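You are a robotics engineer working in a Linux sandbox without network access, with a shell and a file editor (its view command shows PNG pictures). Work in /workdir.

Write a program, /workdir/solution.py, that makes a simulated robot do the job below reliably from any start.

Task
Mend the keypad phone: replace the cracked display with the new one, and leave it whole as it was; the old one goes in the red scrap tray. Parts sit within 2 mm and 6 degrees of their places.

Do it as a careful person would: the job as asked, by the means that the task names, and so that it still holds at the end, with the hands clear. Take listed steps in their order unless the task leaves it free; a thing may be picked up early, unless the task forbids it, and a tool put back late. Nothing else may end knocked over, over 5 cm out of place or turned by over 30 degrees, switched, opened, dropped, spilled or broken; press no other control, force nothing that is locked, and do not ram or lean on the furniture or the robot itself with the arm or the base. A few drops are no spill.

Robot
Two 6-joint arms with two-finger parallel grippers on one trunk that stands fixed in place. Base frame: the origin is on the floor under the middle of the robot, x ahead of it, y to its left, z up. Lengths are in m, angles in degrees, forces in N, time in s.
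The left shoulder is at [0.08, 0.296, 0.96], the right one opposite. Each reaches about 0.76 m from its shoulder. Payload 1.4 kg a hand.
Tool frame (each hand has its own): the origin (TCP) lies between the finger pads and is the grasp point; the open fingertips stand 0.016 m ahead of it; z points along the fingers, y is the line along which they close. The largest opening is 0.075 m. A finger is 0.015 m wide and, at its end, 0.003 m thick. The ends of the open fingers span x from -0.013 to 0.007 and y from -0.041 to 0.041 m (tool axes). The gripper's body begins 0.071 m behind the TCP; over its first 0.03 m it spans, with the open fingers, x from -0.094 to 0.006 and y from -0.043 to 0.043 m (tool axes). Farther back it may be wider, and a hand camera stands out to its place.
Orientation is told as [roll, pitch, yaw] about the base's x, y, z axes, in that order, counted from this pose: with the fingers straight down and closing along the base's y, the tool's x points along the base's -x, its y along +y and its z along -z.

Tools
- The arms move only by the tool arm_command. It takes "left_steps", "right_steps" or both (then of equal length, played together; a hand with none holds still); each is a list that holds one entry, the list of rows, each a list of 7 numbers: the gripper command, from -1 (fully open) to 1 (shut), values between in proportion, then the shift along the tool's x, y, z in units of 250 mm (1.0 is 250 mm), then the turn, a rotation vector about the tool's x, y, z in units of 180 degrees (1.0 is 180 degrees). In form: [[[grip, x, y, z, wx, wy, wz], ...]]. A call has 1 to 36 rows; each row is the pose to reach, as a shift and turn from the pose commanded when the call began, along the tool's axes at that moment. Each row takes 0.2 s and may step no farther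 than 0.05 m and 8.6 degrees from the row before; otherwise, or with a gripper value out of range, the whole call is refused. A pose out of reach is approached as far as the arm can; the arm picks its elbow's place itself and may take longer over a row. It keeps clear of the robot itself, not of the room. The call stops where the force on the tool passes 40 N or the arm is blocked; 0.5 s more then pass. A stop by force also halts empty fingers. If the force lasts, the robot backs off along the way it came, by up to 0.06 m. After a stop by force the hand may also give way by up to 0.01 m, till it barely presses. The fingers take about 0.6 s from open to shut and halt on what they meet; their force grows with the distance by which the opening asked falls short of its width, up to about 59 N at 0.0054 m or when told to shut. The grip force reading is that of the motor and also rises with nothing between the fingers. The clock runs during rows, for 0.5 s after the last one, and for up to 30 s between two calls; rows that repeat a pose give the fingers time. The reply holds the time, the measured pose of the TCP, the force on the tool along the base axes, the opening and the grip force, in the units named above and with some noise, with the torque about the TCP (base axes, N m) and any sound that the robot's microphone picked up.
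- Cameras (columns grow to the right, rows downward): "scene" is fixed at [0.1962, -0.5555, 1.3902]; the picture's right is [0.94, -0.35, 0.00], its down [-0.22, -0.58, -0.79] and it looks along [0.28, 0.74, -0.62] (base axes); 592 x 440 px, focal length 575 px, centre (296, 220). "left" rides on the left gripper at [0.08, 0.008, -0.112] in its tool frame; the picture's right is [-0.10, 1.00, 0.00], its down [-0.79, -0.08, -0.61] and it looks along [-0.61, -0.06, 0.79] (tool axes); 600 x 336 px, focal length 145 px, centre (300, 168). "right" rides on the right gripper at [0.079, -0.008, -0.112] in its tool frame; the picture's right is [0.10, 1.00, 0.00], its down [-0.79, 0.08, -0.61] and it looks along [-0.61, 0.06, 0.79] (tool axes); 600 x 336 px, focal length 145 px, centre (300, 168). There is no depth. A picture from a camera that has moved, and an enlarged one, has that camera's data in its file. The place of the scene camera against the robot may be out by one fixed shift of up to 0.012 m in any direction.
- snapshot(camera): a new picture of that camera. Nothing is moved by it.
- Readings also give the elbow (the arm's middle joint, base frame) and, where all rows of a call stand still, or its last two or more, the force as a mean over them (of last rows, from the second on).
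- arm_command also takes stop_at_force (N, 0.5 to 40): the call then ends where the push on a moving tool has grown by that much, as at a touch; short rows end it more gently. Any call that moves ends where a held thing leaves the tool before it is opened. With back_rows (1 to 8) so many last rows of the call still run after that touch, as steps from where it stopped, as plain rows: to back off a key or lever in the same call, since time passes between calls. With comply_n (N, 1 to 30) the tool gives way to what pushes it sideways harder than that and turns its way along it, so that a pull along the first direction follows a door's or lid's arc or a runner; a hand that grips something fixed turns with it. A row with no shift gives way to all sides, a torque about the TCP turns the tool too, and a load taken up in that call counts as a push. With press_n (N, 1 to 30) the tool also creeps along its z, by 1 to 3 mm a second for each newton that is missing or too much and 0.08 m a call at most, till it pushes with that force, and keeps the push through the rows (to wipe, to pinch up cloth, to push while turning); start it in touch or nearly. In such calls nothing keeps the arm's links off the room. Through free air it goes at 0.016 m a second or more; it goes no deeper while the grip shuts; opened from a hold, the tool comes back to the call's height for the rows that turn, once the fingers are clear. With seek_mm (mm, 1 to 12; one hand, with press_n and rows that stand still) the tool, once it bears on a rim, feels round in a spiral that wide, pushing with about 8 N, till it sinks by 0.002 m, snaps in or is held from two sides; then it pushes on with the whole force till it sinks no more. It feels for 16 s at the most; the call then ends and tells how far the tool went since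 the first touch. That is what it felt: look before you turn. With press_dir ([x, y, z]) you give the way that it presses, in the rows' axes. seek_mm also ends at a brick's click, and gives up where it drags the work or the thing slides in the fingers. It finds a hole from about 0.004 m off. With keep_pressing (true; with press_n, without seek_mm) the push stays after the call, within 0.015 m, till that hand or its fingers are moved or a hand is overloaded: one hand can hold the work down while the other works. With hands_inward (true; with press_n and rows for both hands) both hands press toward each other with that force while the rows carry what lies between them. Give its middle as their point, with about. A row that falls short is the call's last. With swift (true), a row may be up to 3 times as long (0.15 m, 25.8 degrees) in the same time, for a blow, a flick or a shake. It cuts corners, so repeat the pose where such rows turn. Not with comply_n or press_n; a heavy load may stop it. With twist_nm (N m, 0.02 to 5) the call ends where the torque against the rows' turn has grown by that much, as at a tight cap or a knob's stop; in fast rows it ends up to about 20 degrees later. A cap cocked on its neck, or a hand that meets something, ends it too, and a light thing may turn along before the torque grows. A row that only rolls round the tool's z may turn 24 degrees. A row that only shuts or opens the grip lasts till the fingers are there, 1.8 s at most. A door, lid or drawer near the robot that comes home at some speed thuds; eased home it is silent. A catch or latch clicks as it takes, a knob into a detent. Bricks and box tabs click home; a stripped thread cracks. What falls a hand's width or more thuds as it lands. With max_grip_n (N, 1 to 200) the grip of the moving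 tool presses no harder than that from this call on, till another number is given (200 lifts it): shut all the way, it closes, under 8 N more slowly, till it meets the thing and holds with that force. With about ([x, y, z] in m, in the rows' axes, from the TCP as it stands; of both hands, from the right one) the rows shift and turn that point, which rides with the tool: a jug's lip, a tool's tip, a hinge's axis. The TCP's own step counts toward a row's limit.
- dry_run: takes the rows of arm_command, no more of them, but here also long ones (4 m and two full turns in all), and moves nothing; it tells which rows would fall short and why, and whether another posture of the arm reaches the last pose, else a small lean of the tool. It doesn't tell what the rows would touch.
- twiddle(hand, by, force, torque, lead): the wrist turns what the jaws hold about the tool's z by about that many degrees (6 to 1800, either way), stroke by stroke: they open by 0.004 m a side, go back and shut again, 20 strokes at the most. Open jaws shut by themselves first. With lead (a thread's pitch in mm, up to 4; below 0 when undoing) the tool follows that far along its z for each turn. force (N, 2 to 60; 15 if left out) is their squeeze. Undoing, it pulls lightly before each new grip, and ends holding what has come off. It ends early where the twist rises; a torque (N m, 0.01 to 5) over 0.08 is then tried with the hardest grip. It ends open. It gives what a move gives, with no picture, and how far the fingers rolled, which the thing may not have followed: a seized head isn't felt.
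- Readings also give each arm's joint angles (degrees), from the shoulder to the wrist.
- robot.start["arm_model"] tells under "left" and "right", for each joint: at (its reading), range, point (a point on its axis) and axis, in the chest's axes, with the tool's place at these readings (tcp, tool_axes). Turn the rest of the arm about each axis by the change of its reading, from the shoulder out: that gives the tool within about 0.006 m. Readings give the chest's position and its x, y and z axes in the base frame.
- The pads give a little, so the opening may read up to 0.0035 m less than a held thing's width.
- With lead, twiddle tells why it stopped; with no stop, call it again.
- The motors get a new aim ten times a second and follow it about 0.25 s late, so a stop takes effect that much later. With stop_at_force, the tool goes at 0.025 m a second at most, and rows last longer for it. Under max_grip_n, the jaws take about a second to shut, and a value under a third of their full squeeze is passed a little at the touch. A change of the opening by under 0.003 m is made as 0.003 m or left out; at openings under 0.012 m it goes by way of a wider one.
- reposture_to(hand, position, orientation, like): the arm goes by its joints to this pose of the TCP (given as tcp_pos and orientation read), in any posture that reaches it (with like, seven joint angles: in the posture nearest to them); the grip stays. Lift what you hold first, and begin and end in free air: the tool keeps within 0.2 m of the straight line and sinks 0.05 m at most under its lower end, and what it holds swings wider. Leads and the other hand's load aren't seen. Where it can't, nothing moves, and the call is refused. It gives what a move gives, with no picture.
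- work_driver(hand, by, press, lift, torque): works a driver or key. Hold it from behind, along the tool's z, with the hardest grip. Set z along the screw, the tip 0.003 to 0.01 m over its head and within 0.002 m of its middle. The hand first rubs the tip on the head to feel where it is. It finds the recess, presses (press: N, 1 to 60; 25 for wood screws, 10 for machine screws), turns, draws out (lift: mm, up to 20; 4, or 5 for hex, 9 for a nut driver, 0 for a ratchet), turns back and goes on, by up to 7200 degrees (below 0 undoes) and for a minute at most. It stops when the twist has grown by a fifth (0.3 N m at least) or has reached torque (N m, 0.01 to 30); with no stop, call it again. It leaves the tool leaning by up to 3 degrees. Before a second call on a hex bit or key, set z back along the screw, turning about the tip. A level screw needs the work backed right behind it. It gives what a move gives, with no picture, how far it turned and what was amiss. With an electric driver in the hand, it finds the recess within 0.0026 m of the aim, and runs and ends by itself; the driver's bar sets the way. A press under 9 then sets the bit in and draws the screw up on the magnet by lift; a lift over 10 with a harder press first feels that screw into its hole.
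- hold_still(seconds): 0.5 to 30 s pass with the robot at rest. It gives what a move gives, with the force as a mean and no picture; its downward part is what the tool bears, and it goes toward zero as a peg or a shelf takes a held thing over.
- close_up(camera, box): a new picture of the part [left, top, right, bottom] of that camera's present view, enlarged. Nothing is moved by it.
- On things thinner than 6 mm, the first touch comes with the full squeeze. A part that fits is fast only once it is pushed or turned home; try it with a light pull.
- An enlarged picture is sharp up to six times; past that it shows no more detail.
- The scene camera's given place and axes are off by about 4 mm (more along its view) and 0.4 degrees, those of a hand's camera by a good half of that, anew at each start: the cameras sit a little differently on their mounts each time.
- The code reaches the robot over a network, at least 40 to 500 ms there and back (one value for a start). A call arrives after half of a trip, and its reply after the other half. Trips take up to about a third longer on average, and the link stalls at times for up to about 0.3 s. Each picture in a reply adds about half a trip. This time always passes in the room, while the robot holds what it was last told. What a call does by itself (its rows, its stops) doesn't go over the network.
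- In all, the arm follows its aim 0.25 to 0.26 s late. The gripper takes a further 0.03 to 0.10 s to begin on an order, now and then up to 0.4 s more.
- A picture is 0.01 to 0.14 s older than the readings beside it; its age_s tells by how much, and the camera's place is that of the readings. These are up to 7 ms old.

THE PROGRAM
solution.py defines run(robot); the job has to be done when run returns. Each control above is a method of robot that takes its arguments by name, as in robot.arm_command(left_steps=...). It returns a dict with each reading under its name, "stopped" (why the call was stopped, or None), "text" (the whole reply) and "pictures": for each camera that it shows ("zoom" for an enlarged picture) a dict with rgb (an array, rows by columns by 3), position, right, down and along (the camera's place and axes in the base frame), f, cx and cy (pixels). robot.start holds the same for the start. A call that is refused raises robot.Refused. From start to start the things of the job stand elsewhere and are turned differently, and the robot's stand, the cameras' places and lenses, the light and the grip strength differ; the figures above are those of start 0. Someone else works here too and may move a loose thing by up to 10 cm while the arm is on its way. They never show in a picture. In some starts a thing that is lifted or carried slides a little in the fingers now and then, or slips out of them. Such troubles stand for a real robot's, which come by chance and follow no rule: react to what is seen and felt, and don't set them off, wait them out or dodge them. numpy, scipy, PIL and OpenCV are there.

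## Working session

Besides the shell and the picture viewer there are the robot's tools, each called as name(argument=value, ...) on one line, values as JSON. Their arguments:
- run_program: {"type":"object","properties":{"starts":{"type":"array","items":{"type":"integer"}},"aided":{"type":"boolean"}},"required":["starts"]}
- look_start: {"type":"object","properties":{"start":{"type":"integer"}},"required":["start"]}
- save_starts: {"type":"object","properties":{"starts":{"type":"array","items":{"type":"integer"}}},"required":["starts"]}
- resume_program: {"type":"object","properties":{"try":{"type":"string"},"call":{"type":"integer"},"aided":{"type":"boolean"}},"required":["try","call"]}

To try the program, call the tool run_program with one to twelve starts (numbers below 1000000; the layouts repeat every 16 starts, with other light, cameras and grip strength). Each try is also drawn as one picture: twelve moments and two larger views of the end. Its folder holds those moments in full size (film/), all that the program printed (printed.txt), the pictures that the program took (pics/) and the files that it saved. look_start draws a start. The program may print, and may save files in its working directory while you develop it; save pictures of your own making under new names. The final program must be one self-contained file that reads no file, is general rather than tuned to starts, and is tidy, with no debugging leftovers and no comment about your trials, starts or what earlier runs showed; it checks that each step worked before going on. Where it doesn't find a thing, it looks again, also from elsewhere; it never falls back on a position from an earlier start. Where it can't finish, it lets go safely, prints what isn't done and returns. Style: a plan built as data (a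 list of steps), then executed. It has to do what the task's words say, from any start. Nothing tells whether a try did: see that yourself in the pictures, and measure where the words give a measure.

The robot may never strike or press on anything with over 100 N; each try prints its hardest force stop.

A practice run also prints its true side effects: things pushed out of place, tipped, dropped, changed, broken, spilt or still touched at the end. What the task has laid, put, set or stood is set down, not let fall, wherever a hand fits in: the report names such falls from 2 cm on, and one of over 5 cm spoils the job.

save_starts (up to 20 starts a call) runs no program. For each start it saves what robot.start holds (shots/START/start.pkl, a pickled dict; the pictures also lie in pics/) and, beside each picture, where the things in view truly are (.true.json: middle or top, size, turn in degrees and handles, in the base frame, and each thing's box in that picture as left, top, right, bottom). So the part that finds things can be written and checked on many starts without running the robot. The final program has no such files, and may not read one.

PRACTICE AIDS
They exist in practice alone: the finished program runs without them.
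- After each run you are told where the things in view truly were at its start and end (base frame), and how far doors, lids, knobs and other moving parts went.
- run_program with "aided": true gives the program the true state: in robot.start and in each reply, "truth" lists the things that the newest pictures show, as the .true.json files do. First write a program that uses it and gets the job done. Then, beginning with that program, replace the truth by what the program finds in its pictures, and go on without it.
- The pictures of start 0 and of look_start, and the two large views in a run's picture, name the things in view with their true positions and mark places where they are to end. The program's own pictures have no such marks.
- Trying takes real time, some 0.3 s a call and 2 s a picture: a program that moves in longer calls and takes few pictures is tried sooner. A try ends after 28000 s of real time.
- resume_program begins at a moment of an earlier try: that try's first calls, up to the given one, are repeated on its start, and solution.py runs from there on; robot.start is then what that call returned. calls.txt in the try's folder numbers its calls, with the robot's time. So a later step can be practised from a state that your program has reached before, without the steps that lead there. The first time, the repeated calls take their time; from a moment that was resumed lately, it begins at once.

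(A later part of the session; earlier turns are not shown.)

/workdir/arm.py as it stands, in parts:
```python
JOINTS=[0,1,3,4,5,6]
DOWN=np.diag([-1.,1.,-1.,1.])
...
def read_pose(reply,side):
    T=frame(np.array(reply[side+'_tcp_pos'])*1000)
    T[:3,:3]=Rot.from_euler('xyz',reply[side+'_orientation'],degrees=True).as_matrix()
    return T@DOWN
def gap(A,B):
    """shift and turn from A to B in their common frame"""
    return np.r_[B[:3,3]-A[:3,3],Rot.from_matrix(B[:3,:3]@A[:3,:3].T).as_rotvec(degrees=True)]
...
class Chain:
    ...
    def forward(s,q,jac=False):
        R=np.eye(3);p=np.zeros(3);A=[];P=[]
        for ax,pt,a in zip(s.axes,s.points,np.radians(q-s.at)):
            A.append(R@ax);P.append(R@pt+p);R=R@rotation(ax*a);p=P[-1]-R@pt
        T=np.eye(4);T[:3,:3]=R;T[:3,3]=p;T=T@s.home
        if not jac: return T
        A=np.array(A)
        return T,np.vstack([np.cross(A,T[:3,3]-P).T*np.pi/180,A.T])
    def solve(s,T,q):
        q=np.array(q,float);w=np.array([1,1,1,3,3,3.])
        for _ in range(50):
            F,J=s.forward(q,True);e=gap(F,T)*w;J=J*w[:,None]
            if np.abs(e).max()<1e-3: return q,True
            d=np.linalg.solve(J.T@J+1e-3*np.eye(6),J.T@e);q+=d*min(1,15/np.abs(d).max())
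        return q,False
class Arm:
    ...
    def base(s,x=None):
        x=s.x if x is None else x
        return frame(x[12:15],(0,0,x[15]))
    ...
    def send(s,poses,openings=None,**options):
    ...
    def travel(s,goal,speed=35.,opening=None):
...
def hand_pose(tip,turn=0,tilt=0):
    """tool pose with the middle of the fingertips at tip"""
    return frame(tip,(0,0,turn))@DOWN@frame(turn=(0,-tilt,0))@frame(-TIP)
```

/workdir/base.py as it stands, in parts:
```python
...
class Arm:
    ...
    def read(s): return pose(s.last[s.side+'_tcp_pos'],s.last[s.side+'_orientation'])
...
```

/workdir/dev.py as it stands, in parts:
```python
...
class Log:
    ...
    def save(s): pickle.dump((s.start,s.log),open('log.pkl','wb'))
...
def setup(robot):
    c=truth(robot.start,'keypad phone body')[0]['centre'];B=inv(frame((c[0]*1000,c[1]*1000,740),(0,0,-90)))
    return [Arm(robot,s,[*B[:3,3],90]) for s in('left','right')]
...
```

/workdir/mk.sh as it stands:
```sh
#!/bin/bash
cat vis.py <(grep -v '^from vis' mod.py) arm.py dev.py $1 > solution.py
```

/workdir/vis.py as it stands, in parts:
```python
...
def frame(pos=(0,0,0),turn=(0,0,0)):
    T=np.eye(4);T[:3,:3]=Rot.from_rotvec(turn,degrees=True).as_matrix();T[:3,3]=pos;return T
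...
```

```bash
cd /workdir && cat > shots.py <<'EOF'
import pickle,sys,numpy as np,cv2
from PIL import Image
def load(run):
    st,log=pickle.load(open(run+'/log.pkl','rb'));out=[];last=None
    for n,kw,r in log:
        if n in('close_up','snapshot'): last=list(r['pictures'].values())[0]
        if n=='note' and kw[0] in('shot','view'): out.append((kw[0],kw[1],last,*kw[2:]))
    return out
if __name__=='__main__':
    S=[s for s in load(sys.argv[1]) if s[0]=='shot' and any(str(s[1]).startswith(t) for t in sys.argv[5:])]
    cols=int(sys.argv[3]);sc=float(sys.argv[4]);ims=[]
    for s in S:
        im=cv2.resize(s[2]['rgb'],None,fx=sc,fy=sc,interpolation=cv2.INTER_CUBIC);cv2.putText(im,str(s[1]),(5,20),0,.6,(0,255,0),2);ims.append(im)
    while len(ims)%cols: ims.append(ims[0]*0)
    Image.fromarray(np.vstack([np.hstack(ims[i:i+cols]) for i in range(0,len(ims),cols)])).save(sys.argv[2])
EOF
python3 shots.py runs/013_start2 m.png 3 1.1 open 'grip k' 'held k' 'grip r' 'held r' 'park r'; python3 shots.py runs/013_start2 m2.png 3 1.1 noret 'grip d' 'held d' 'park d' 
```

```text
(no output)
```

View /workdir/m.png

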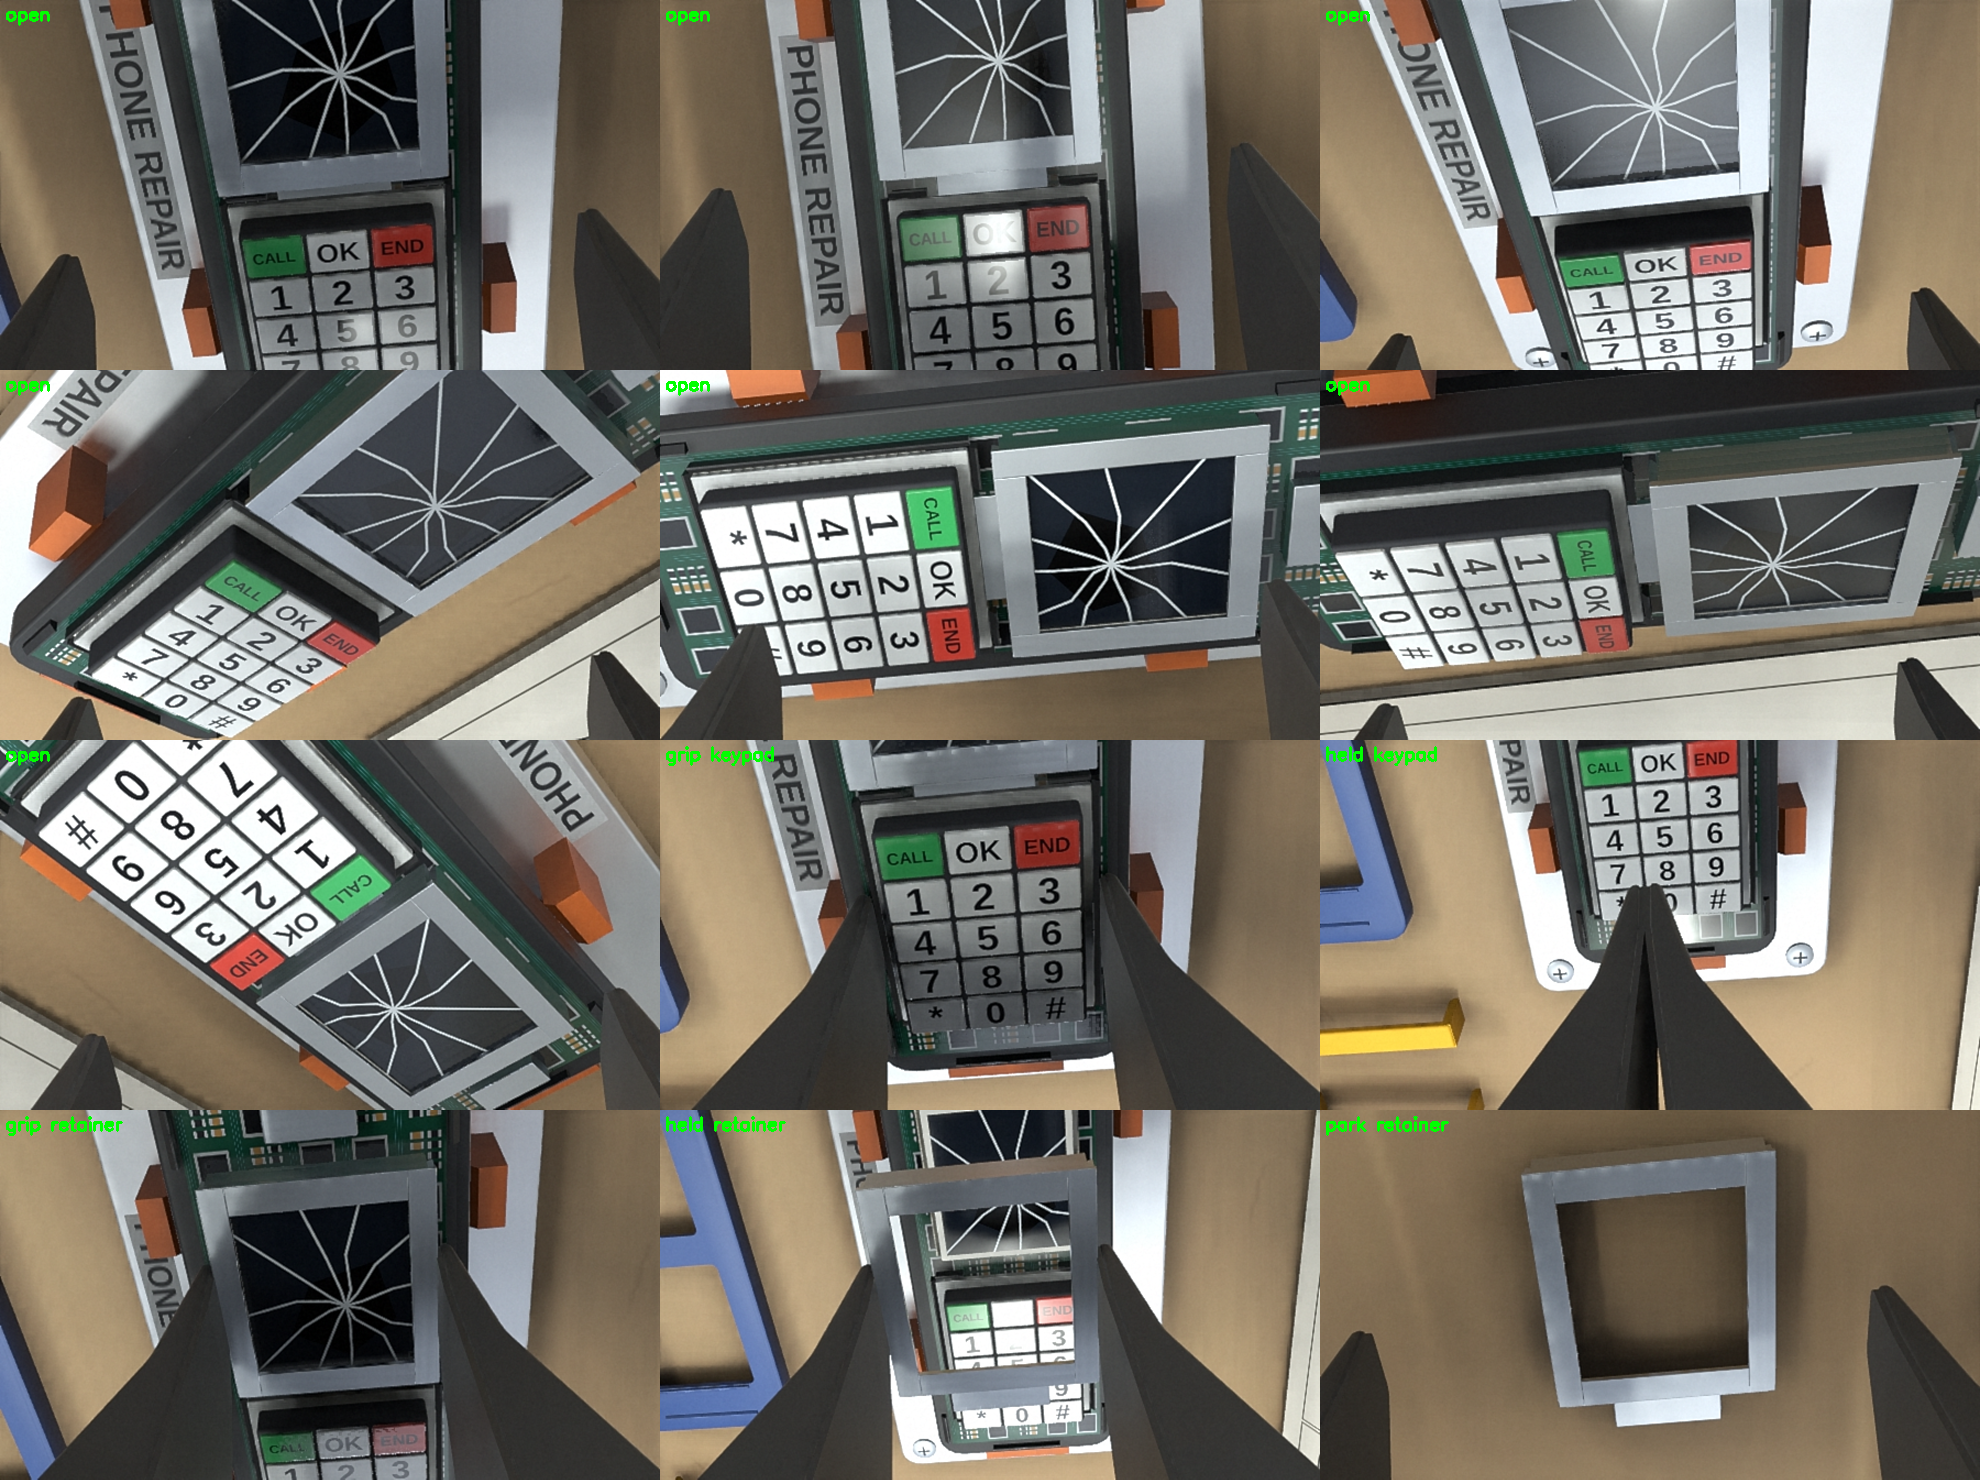

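View /workdir/m2.png

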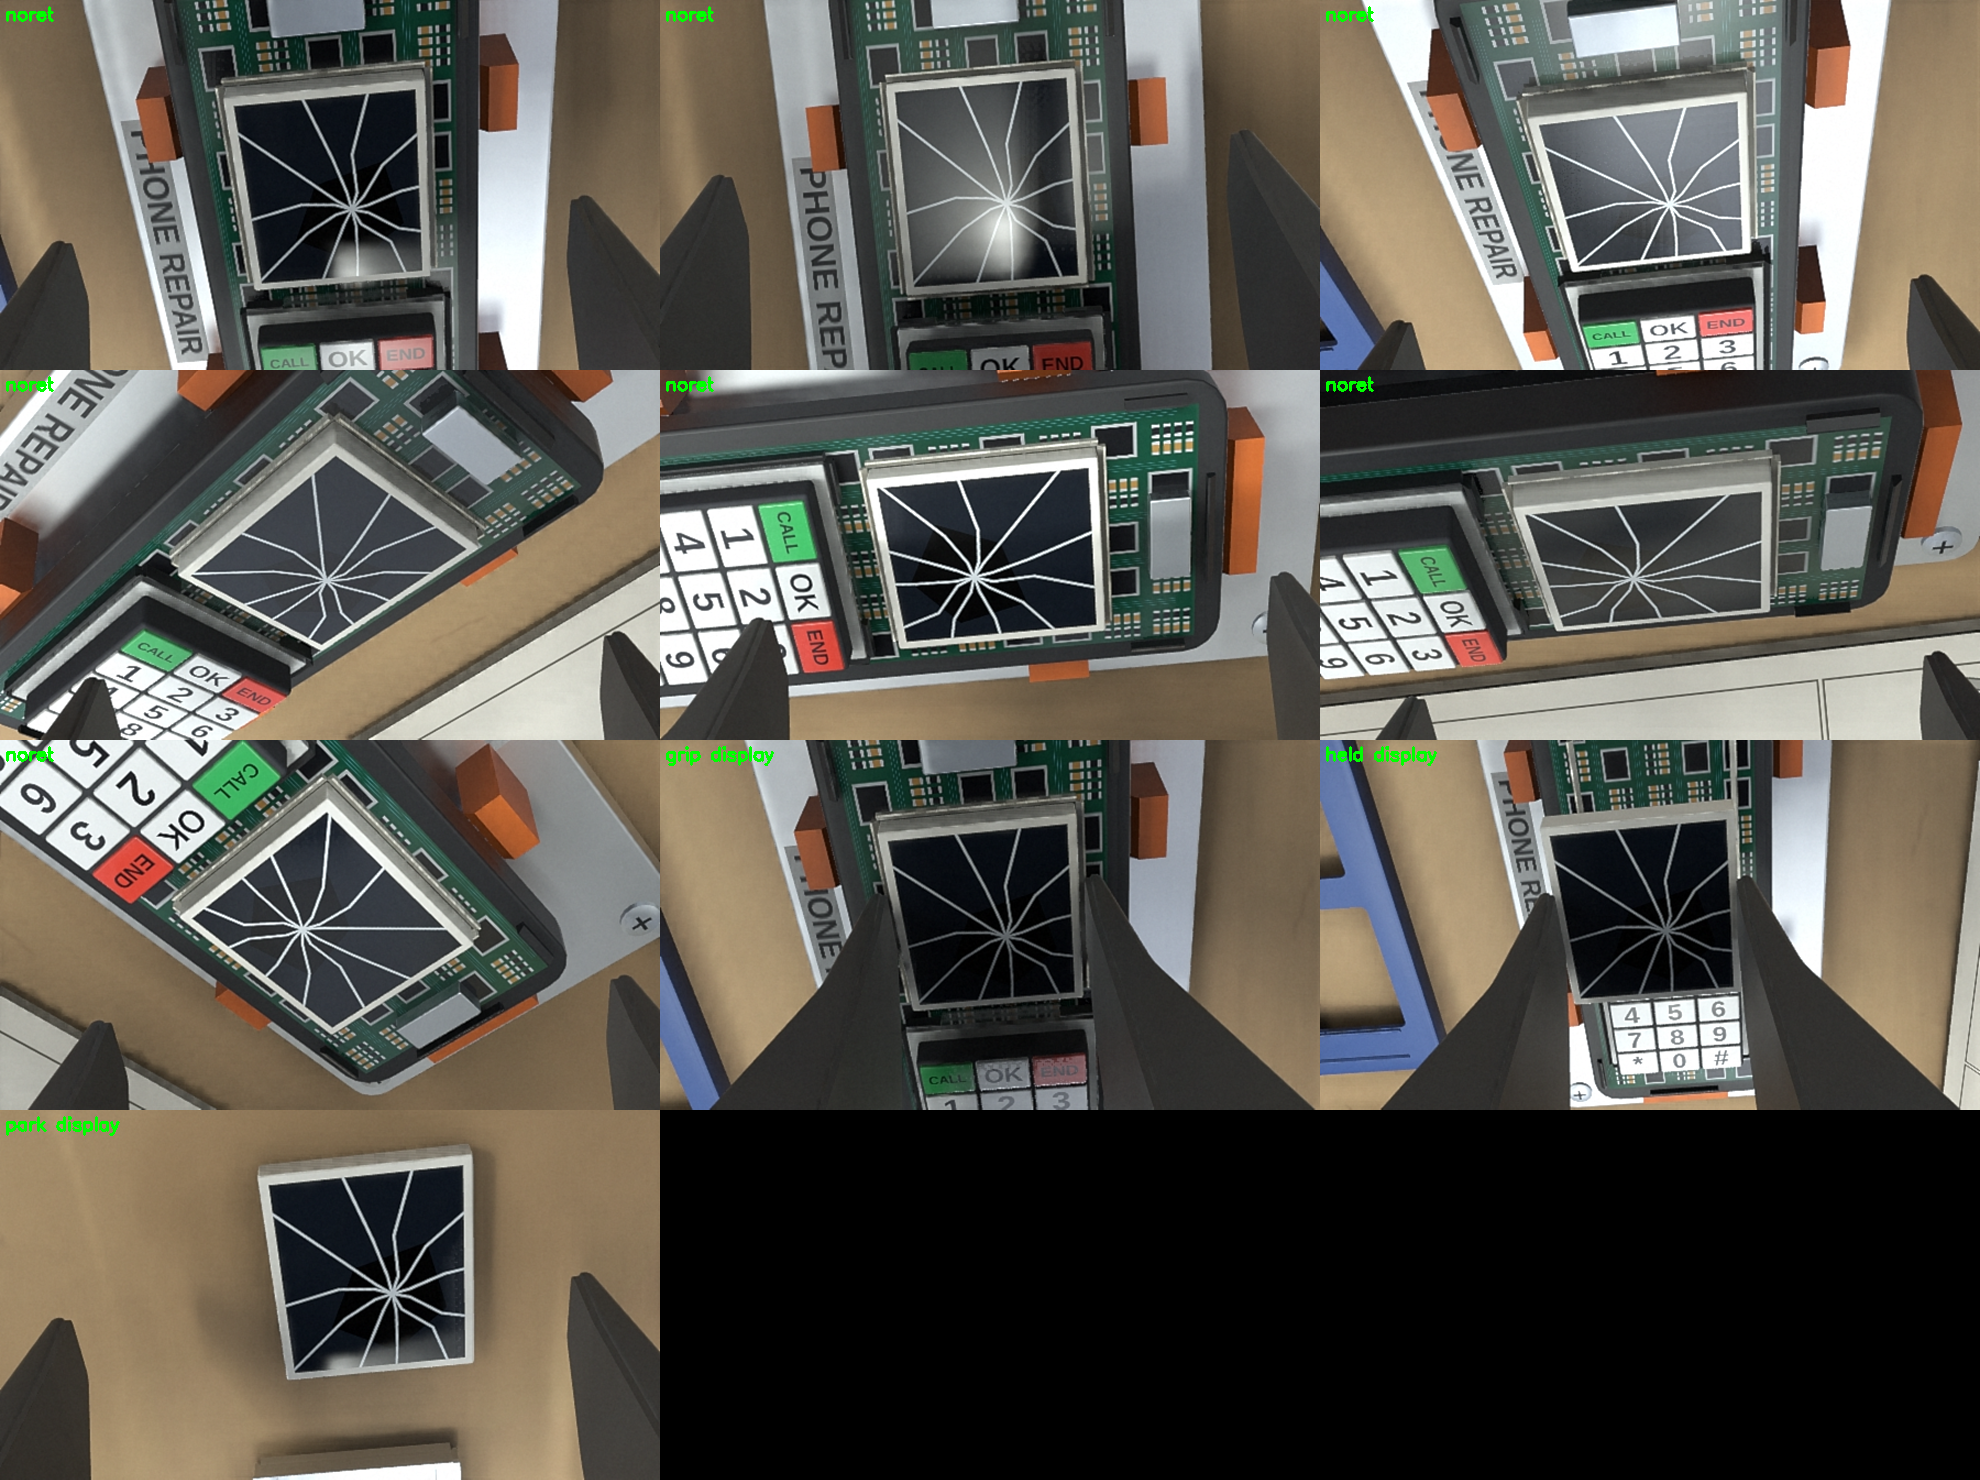

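```bash
cd /workdir && cat > e4.py <<'EOF'
def run(robot):
    robot=Log(robot);L,R=setup(robot)
    R.travel(R.base()@frame((250,-350,960))@DOWN)
    L.travel(hand_pose((-20,-30,150),0,0))
    L.travel(hand_pose((0,0,80),0,0));F=L.chain.forward
    print('lag',L.qc-L.q)
    for sg in(np.ones(6),np.array([1,-1,1,-1,1,-1])):
      for f in(0,.25,-.25,.5,-.5,.7,-.7,.85,-.85,1,-1,1.15,-1.15):
        out=[]
        for k in range(2):
            q0=L.q.copy();C=F(q0+f*sg*L.DEAD);L.send([C]*30);out.append(L.q-q0)
        print(f,out[0]*sg,out[1]*sg,gap(F(q0),F(L.q))[:3],L.force)
    robot.save()
EOF
./mk.sh e4.py
```

```text
(no output)
```

run_program(starts=[2], aided=true)

```text
start 2: the program ran to its end; ended at 349 s after 55 calls; force stops 0; side effects: none; picture: runs/014_start2/film.png
truly, at the start (base frame, m): new display middle [0.278, 0.222, 0.755], turned -68.0 degrees; keypad middle [0.4, 0.06, 0.775], turned -90.0 degrees; keypad phone body middle [0.4, 0.085, 0.766], turned -90.0 degrees; blue front cover middle [0.4, 0.085, 0.774], turned -90.0 degrees; yellow guard middle [0.4, 0.138, 0.773], turned -90.0 degrees; yellow guard middle [0.4, 0.032, 0.773], turned -90.0 degrees; cracked display middle [0.4, 0.109, 0.771], turned -90.0 degrees; red scrap tray inside top [0.42, -0.215, 0.744], turned -90.0 degrees; display rest board middle [0.278, 0.222, 0.746], turned -72.0 degrees; red scrap tray middle [0.42, -0.215, 0.751], turned -90.0 degrees; phone repair leaflet middle [0.578, 0.081, 0.873], turned -87.0 degrees
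truly, at the end (base frame, m): new display middle [0.278, 0.222, 0.755], turned -68.0 degrees; keypad middle [0.4, 0.06, 0.775], turned -90.0 degrees; keypad phone body middle [0.4, 0.085, 0.766], turned -90.0 degrees; blue front cover middle [0.4, 0.085, 0.774], turned -90.0 degrees; yellow guard middle [0.4, 0.138, 0.773], turned -90.0 degrees; yellow guard middle [0.4, 0.032, 0.773], turned -90.0 degrees; cracked display middle [0.4, 0.109, 0.771], turned -90.0 degrees; red scrap tray inside top [0.42, -0.215, 0.744], turned -90.0 degrees; display rest board middle [0.278, 0.222, 0.746], turned -72.0 degrees; phone repair leaflet middle [0.578, 0.081, 0.873], turned -87.0 degrees; aluminium plunger middle [0.296, -0.541, 0.781], turned -90.0 degrees; aluminium plunger middle [0.352, -0.541, 0.781], turned -90.0 degrees; green cartridge middle [0.408, -0.541, 0.789], turned -90.0 degrees; aluminium plunger middle [0.296, -0.593, 0.781], turned -90.0 degrees; red scrap tray middle [0.42, -0.215, 0.751], turned -90.0 degrees; aluminium plunger middle [0.352, -0.593, 0.781], turned -90.0 degrees
 0.    0.04  0.17 -0.07  0.02  0.01] [-0.6  0.5 -0.9] [ 0.7 -0.1  0.3]
-0.5 [-0.1  -0.14 -0.04 -0.02 -0.1  -0.11] [-0.01  0.   -0.12  0.04  0.06  0.09] [ 0.5 -0.1  0.5] [-1.4  0.2 -0.8]
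0.7 [0.16 0.21 0.05 0.08 0.12 0.06] [ 0.07 -0.01  0.59  0.13  0.09  0.08] [-3.2  2.2 -1.9] [-0.5  0.9  0.5]
-0.7 [-0.09 -0.05 -0.19 -0.32 -0.07 -0.1 ] [-0.15 -0.12  0.   -0.23 -0.11 -0.36] [ 1.6 -0.1  0.6] [-0.3  0.3 -1.9]
0.85 [0.17 0.15 0.45 0.17 0.17 0.38] [0.18 0.3  0.6  0.44 0.1  0.11] [-5.3  2.9 -3.7] [-1.2  2.7  0. ]
-0.85 [-0.19 -0.08 -0.34 -0.12 -0.2  -0.31] [-0.08 -0.15 -0.08 -0.42 -0.01 -0.29] [ 2.5 -1.1  1. ] [ 1.2 -1.2 -1.1]
1 [0.28 0.16 0.19 0.11 0.27 0.39] [ 0.1   0.31  0.45  0.1  -0.03  0.02] [-3.4  1.7 -3.5] [0.1 0.9 0.8]
-1 [-0.17 -0.11 -0.18 -0.2  -0.12 -0.29] [-0.12 -0.28 -0.34 -0.52 -0.01 -0.24] [ 4.4 -2.3  2.7] [-0.2  0.3 -0.6]
1.15 [0.29 0.47 0.2  0.74 0.18 0.43] [ 0.09  0.45  0.07  0.34 -0.03  0.02] [-2.7  1.2 -2.9] [ 0.9 -0.1  1.6]
-1.15 [-0.23 -0.14 -0.15 -0.61 -0.18 -0.27] [-0.1  -0.11 -0.01 -0.39  0.02 -0.41] [ 2.2 -0.6  0.5] [ 0.4 -0.7 -1.6]
0 [ 0.04 -0.07 -0.   -0.07  0.02 -0.04] [-0. -0. -0. -0.  0.  0.] [ 0.  0. -0.] [ 0.7 -0.1 -1.1]
0.25 [ 0.05  0.02  0.02  0.07  0.06 -0.05] [-0.01 -0.01 -0.04 -0.03  0.    0.01] [0.1 0.  0.1] [-0.4 -0.6  0.3]
-0.25 [ 0.01 -0.06 -0.05 -0.21 -0.04  0.09] [-0.02  0.04  0.05  0.15 -0.02 -0.08] [ 0.3 -0.2  0. ] [0.1 0.  0.9]
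0.5 [0.03 0.05 0.01 0.04 0.07 0.27] [-0.01  0.   -0.04 -0.12 -0.05  0.21] [-0.1  0.1  0.2] [-0.2 -0.3  0.1]
-0.5 [-0.02 -0.03  0.05 -0.   -0.06 -0.08] [-0.13 -0.03 -0.05 -0.04 -0.14  0.03] [ 0.3  0.4 -0.1] [-0.8 -0.1  1.3]
0.7 [0.14 0.13 0.21 0.37 0.11 0.26] [ 0.17 -0.06 -0.11  0.05  0.2   0.03] [ 0.3 -1.   0.1] [ 1.3 -2.2 -0.5]
-0.7 [-0.06 -0.06  0.05 -0.26 -0.02 -0.25] [-0.12 -0.2  -0.23 -0.47 -0.08 -0.19] [-0.7  1.2 -0.3] [-1.6  1.2  1.4]
0.85 [0.24 0.09 0.14 0.24 0.27 0.26] [ 0.04  0.06  0.06  0.08  0.06 -0.04] [-0.  -0.2  0.2] [ 1.7 -0.3  0.2]
-0.85 [-0.06 -0.11  0.03 -0.24 -0.17 -0.24] [-0.14  0.01  0.15 -0.02 -0.12 -0.06] [-0.5  1.1 -0.5] [-2.3  1.7  0.7]
1 [ 0.15  0.15 -0.02  0.08  0.2   0.36] [0.16 0.13 0.26 0.46 0.24 0.15] [ 0.5 -0.8 -0.2] [ 3.9 -1.7 -1.6]
-1 [-0.09 -0.37 -0.04 -0.28 -0.22 -0.52] [-0.07 -0.12 -0.01 -0.05 -0.13 -0.23] [-0.5  0.4 -0.8] [-0.8  0.5  1.1]
1.15 [0.18 0.2  0.21 0.47 0.23 0.13] [0.07 0.38 0.44 0.5  0.09 0.34] [ 0.5 -0.5  0.7] [ 1.3 -1.2 -0.9]
-1.15 [-0.21 -0.29  0.   -0.53 -0.25 -0.31] [-0.14 -0.42  0.01 -0.45 -0.16  0.01] [-2.1  2.3 -2.5] [-2.3  1.5  0.3]
```

```bash
cd /workdir && cat > e4.py <<'EOF'
def run(robot):
    robot=Log(robot);L,R=setup(robot)
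    R.travel(R.base()@frame((250,-350,960))@DOWN)
    L.travel(hand_pose((-20,-30,150),0,0))
    L.travel(hand_pose((0,0,90),0,0));F=L.chain.forward
    q0=L.q.copy();sg=np.array([1,-1,1,-1,1,-1]);out=[]
    fs=np.r_[np.zeros(4),np.arange(0,2.5,.1),np.full(5,2.5),np.arange(2.5,-2.5,-.1),np.full(5,-2.5),np.arange(-2.5,1,.1)]
    for f in fs:
        L.send([F(q0+f*sg*L.DEAD)]*2);out.append(np.r_[L.qc-q0,L.q-q0,np.array(L.reply['left_joint angles'])[JOINTS]-q0])
    np.save('ramp.npy',out)
    robot.save()
EOF
./mk.sh e4.py
cat > plot.py <<'EOF'
import numpy as np,cv2
def plot(series,w=600,h=400,title=''):
    im=np.full((h,w,3),255,np.uint8);X=np.concatenate([s[0] for s in series]);Y=np.concatenate([s[1] for s in series])
    x0,x1,y0,y1=X.min(),X.max()+1e-9,Y.min(),Y.max()+1e-9
    f=lambda x,y:(int(40+(x-x0)/(x1-x0)*(w-50)),int(h-25-(y-y0)/(y1-y0)*(h-45)))
    for t in np.linspace(0,1,5):
        y=y0+t*(y1-y0);cv2.line(im,f(x0,y),f(x1,y),(225,)*3);cv2.putText(im,'%.2f'%y,(0,f(x0,y)[1]),0,.35,(0,0,0))
        x=x0+t*(x1-x0);cv2.line(im,f(x,y0),f(x,y1),(225,)*3);cv2.putText(im,'%.2f'%x,(f(x,y0)[0]-20,h-8),0,.35,(0,0,0))
    for k,(x,y) in enumerate(series):
        c=[(200,0,0),(0,0,220),(0,150,0),(0,150,200),(150,0,150),(90,90,90)][k%6];p=[f(a,b) for a,b in zip(x,y)]
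        for a,b in zip(p[:-1],p[1:]): cv2.line(im,a,b,c,1,cv2.LINE_AA)
        for a in p: cv2.circle(im,a,2,c,-1)
    cv2.putText(im,title,(50,14),0,.5,(0,0,0));return im
def grid(ims,cols,out):
    while len(ims)%cols: ims.append(ims[0]*0)
    cv2.imwrite(out,np.vstack([np.hstack(ims[i:i+cols]) for i in range(0,len(ims),cols)]))
EOF
```

```text
(no output)
```

run_program(starts=[2], aided=true)

```text
start 2: the program ran to its end; ended at 128 s after 127 calls; force stops 0; side effects: none; picture: runs/015_start2/film.png
truly, at the start (base frame, m): new display middle [0.278, 0.222, 0.755], turned -68.0 degrees; keypad middle [0.4, 0.06, 0.775], turned -90.0 degrees; keypad phone body middle [0.4, 0.085, 0.766], turned -90.0 degrees; blue front cover middle [0.4, 0.085, 0.774], turned -90.0 degrees; yellow guard middle [0.4, 0.138, 0.773], turned -90.0 degrees; yellow guard middle [0.4, 0.032, 0.773], turned -90.0 degrees; cracked display middle [0.4, 0.109, 0.771], turned -90.0 degrees; red scrap tray inside top [0.42, -0.215, 0.744], turned -90.0 degrees; display rest board middle [0.278, 0.222, 0.746], turned -72.0 degrees; red scrap tray middle [0.42, -0.215, 0.751], turned -90.0 degrees; phone repair leaflet middle [0.578, 0.081, 0.873], turned -87.0 degrees
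truly, at the end (base frame, m): new display middle [0.278, 0.222, 0.755], turned -68.0 degrees; keypad middle [0.4, 0.06, 0.775], turned -90.0 degrees; keypad phone body middle [0.4, 0.085, 0.766], turned -90.0 degrees; blue front cover middle [0.4, 0.085, 0.774], turned -90.0 degrees; yellow guard middle [0.4, 0.138, 0.773], turned -90.0 degrees; yellow guard middle [0.4, 0.032, 0.773], turned -90.0 degrees; cracked display middle [0.4, 0.109, 0.771], turned -90.0 degrees; red scrap tray inside top [0.42, -0.215, 0.744], turned -90.0 degrees; phone repair leaflet middle [0.578, 0.081, 0.873], turned -87.0 degrees; display rest board middle [0.278, 0.222, 0.746], turned -72.0 degrees; aluminium plunger middle [0.296, -0.541, 0.781], turned -90.0 degrees; aluminium plunger middle [0.352, -0.541, 0.781], turned -90.0 degrees; green cartridge middle [0.408, -0.541, 0.789], turned -90.0 degrees; aluminium plunger middle [0.296, -0.593, 0.781], turned -90.0 degrees; red scrap tray middle [0.42, -0.215, 0.751], turned -90.0 degrees; aluminium plunger middle [0.352, -0.593, 0.781], turned -90.0 degrees
```

```bash
cd /workdir && python3 -c "
from plot import *
d=np.load('runs/015_start2/ramp.npy');t=np.arange(len(d))
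grid([plot([(t,d[:,j]),(t,d[:,6+j])],900,400,'J%d'%(j+1)) for j in range(6)],2,'m.png')"
```

```text
(no output)
```

View /workdir/m.png

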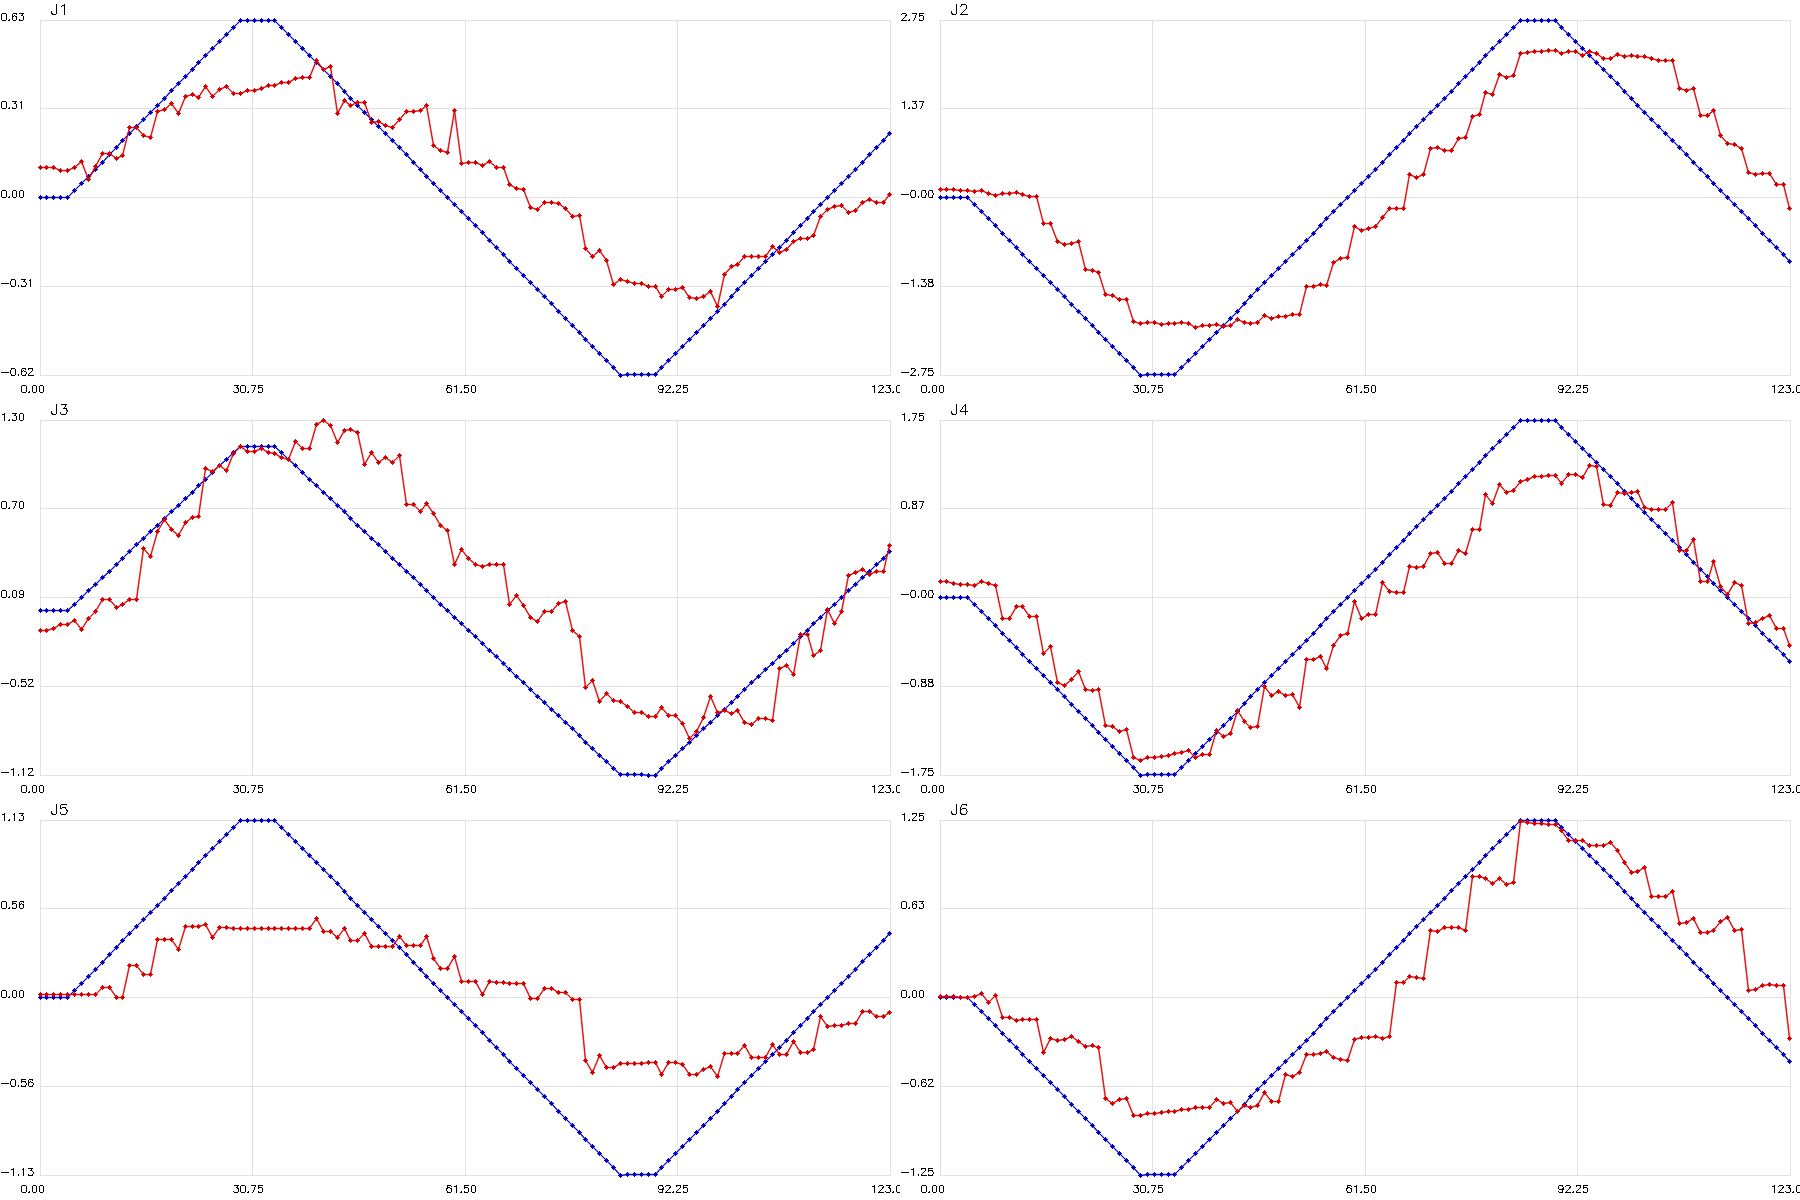

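```bash
cd /workdir && cat > e4.py <<'EOF'
def run(robot):
    robot=Log(robot);L,R=setup(robot)
    R.travel(R.base()@frame((250,-350,960))@DOWN)
    L.travel(hand_pose((-20,-30,150),0,0))
    L.travel(hand_pose((0,0,90),0,0));F=L.chain.forward
    q0=L.q.copy();out=[];c=q0.copy()
    for j in(5,0,1,3,2,4):
      for f in np.r_[np.zeros(2),np.ones(30)]:
        c[j]+=f*.1*L.DEAD[j]*(-1 if j==1 else 1)
        L.send([F(c)]*2);out.append(np.r_[L.qc-q0,L.q-q0,np.array(L.reply['left_joint angles'])[JOINTS]-q0])
    np.save('ramp.npy',out)
    robot.save()
EOF
./mk.sh e4.py
```

```text
(no output)
```

run_program(starts=[2], aided=true)

```text
start 2: the program ran to its end; ended at 194 s after 195 calls; force stops 0; side effects: none; picture: runs/016_start2/film.png
truly, at the start (base frame, m): new display middle [0.278, 0.222, 0.755], turned -68.0 degrees; keypad middle [0.4, 0.06, 0.775], turned -90.0 degrees; keypad phone body middle [0.4, 0.085, 0.766], turned -90.0 degrees; blue front cover middle [0.4, 0.085, 0.774], turned -90.0 degrees; yellow guard middle [0.4, 0.138, 0.773], turned -90.0 degrees; yellow guard middle [0.4, 0.032, 0.773], turned -90.0 degrees; cracked display middle [0.4, 0.109, 0.771], turned -90.0 degrees; red scrap tray inside top [0.42, -0.215, 0.744], turned -90.0 degrees; display rest board middle [0.278, 0.222, 0.746], turned -72.0 degrees; red scrap tray middle [0.42, -0.215, 0.751], turned -90.0 degrees; phone repair leaflet middle [0.578, 0.081, 0.873], turned -87.0 degrees
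truly, at the end (base frame, m): new display middle [0.278, 0.222, 0.755], turned -68.0 degrees; keypad middle [0.4, 0.06, 0.775], turned -90.0 degrees; keypad phone body middle [0.4, 0.085, 0.766], turned -90.0 degrees; blue front cover middle [0.4, 0.085, 0.774], turned -90.0 degrees; yellow guard middle [0.4, 0.138, 0.773], turned -90.0 degrees; yellow guard middle [0.4, 0.032, 0.773], turned -90.0 degrees; cracked display middle [0.4, 0.109, 0.771], turned -90.0 degrees; red scrap tray inside top [0.42, -0.215, 0.744], turned -90.0 degrees; phone repair leaflet middle [0.578, 0.081, 0.873], turned -87.0 degrees; display rest board middle [0.278, 0.222, 0.746], turned -72.0 degrees; aluminium plunger middle [0.296, -0.541, 0.781], turned -90.0 degrees; aluminium plunger middle [0.352, -0.541, 0.781], turned -90.0 degrees; green cartridge middle [0.408, -0.541, 0.789], turned -90.0 degrees; aluminium plunger middle [0.296, -0.593, 0.781], turned -90.0 degrees; red scrap tray middle [0.42, -0.215, 0.751], turned -90.0 degrees; aluminium plunger middle [0.352, -0.593, 0.781], turned -90.0 degrees
```

```bash
cd /workdir && python3 -c "
from plot import *
d=np.load('runs/016_start2/ramp.npy');t=np.arange(len(d))
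grid([plot([(t,d[:,j]),(t,d[:,6+j]),(t,d[:,12+j])],1800,250,'J%d'%(j+1)) for j in range(6)],1,'m.png')"
```

```text
(no output)
```

View /workdir/m.png

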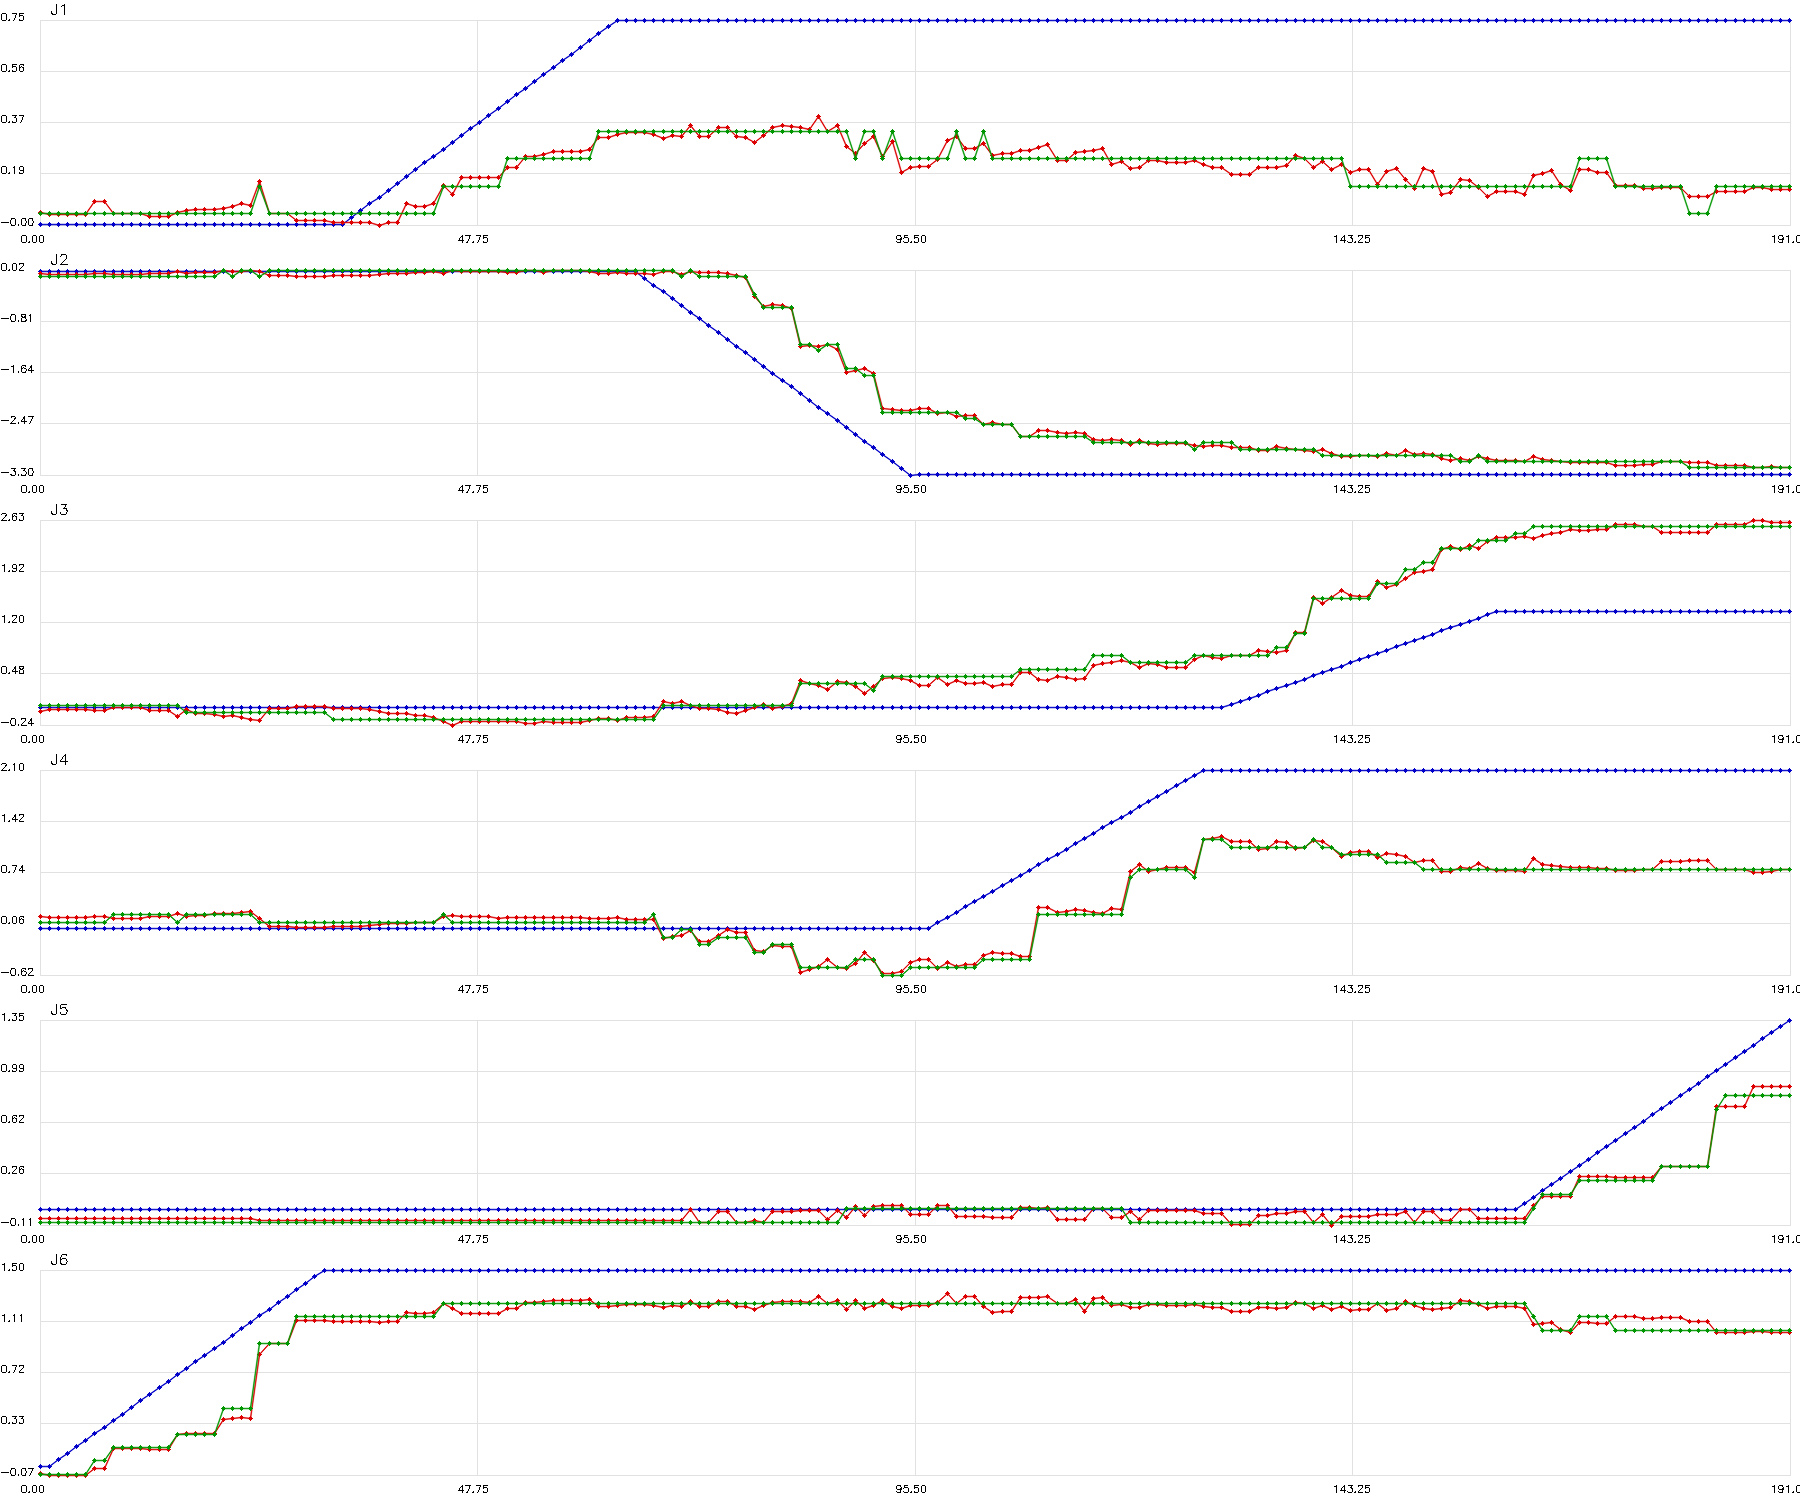

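```bash
cd /workdir && cat > an3.py <<'EOF'
import pickle,sys
exec(open('vis.py').read());exec(open('arm.py').read())
from plot import *
st,log=pickle.load(open(sys.argv[1]+'/log.pkl','rb'));ch=Chain(st,'left')
calls=[(kw,r) for n,kw,r in log if n=='arm_command' and 'left_steps' in kw]
ims=[];Q=[];q=ch.at
for kw,r in calls: q=ch.solve(read_pose(r,'left'),q)[0];Q.append(q)
Q=np.array(Q);res={}
for dec in(9,4,3):
    C=read_pose(st,'left');out=[];q=ch.at
    for kw,r in calls:
        row=np.round(kw['left_steps'][0][-1],dec);C=C@frame(row[1:4]*250,row[4:]*180);q=ch.solve(C,q)[0];out.append(q)
    res[dec]=np.array(out)
t=np.arange(len(Q))[2:]
grid([plot([(t,Q[2:,j])]+[(t,res[d][2:,j]) for d in(9,4,3)],900,300,'J%d'%(j+1)) for j in range(6)],2,'m.png')
F=np.array([r['left_force']+r['left_moment'] for kw,r in calls])
tau=np.array([ch.forward(q,True)[1].T@np.r_[f[:3]*.001*180/np.pi,f[3:]] for q,f in zip(Q,F)])
from scipy.ndimage import uniform_filter1d as uf
grid([plot([(t,-tau[2:,j]),(t,-uf(tau[2:,j],7)),(t,(res[9]-Q)[2:,j]*(1.4 if j<3 else .17))],900,300,'tau J%d'%(j+1)) for j in range(6)],2,'m2.png')
EOF
python3 an3.py runs/016_start2
```

```text
(no output)
```

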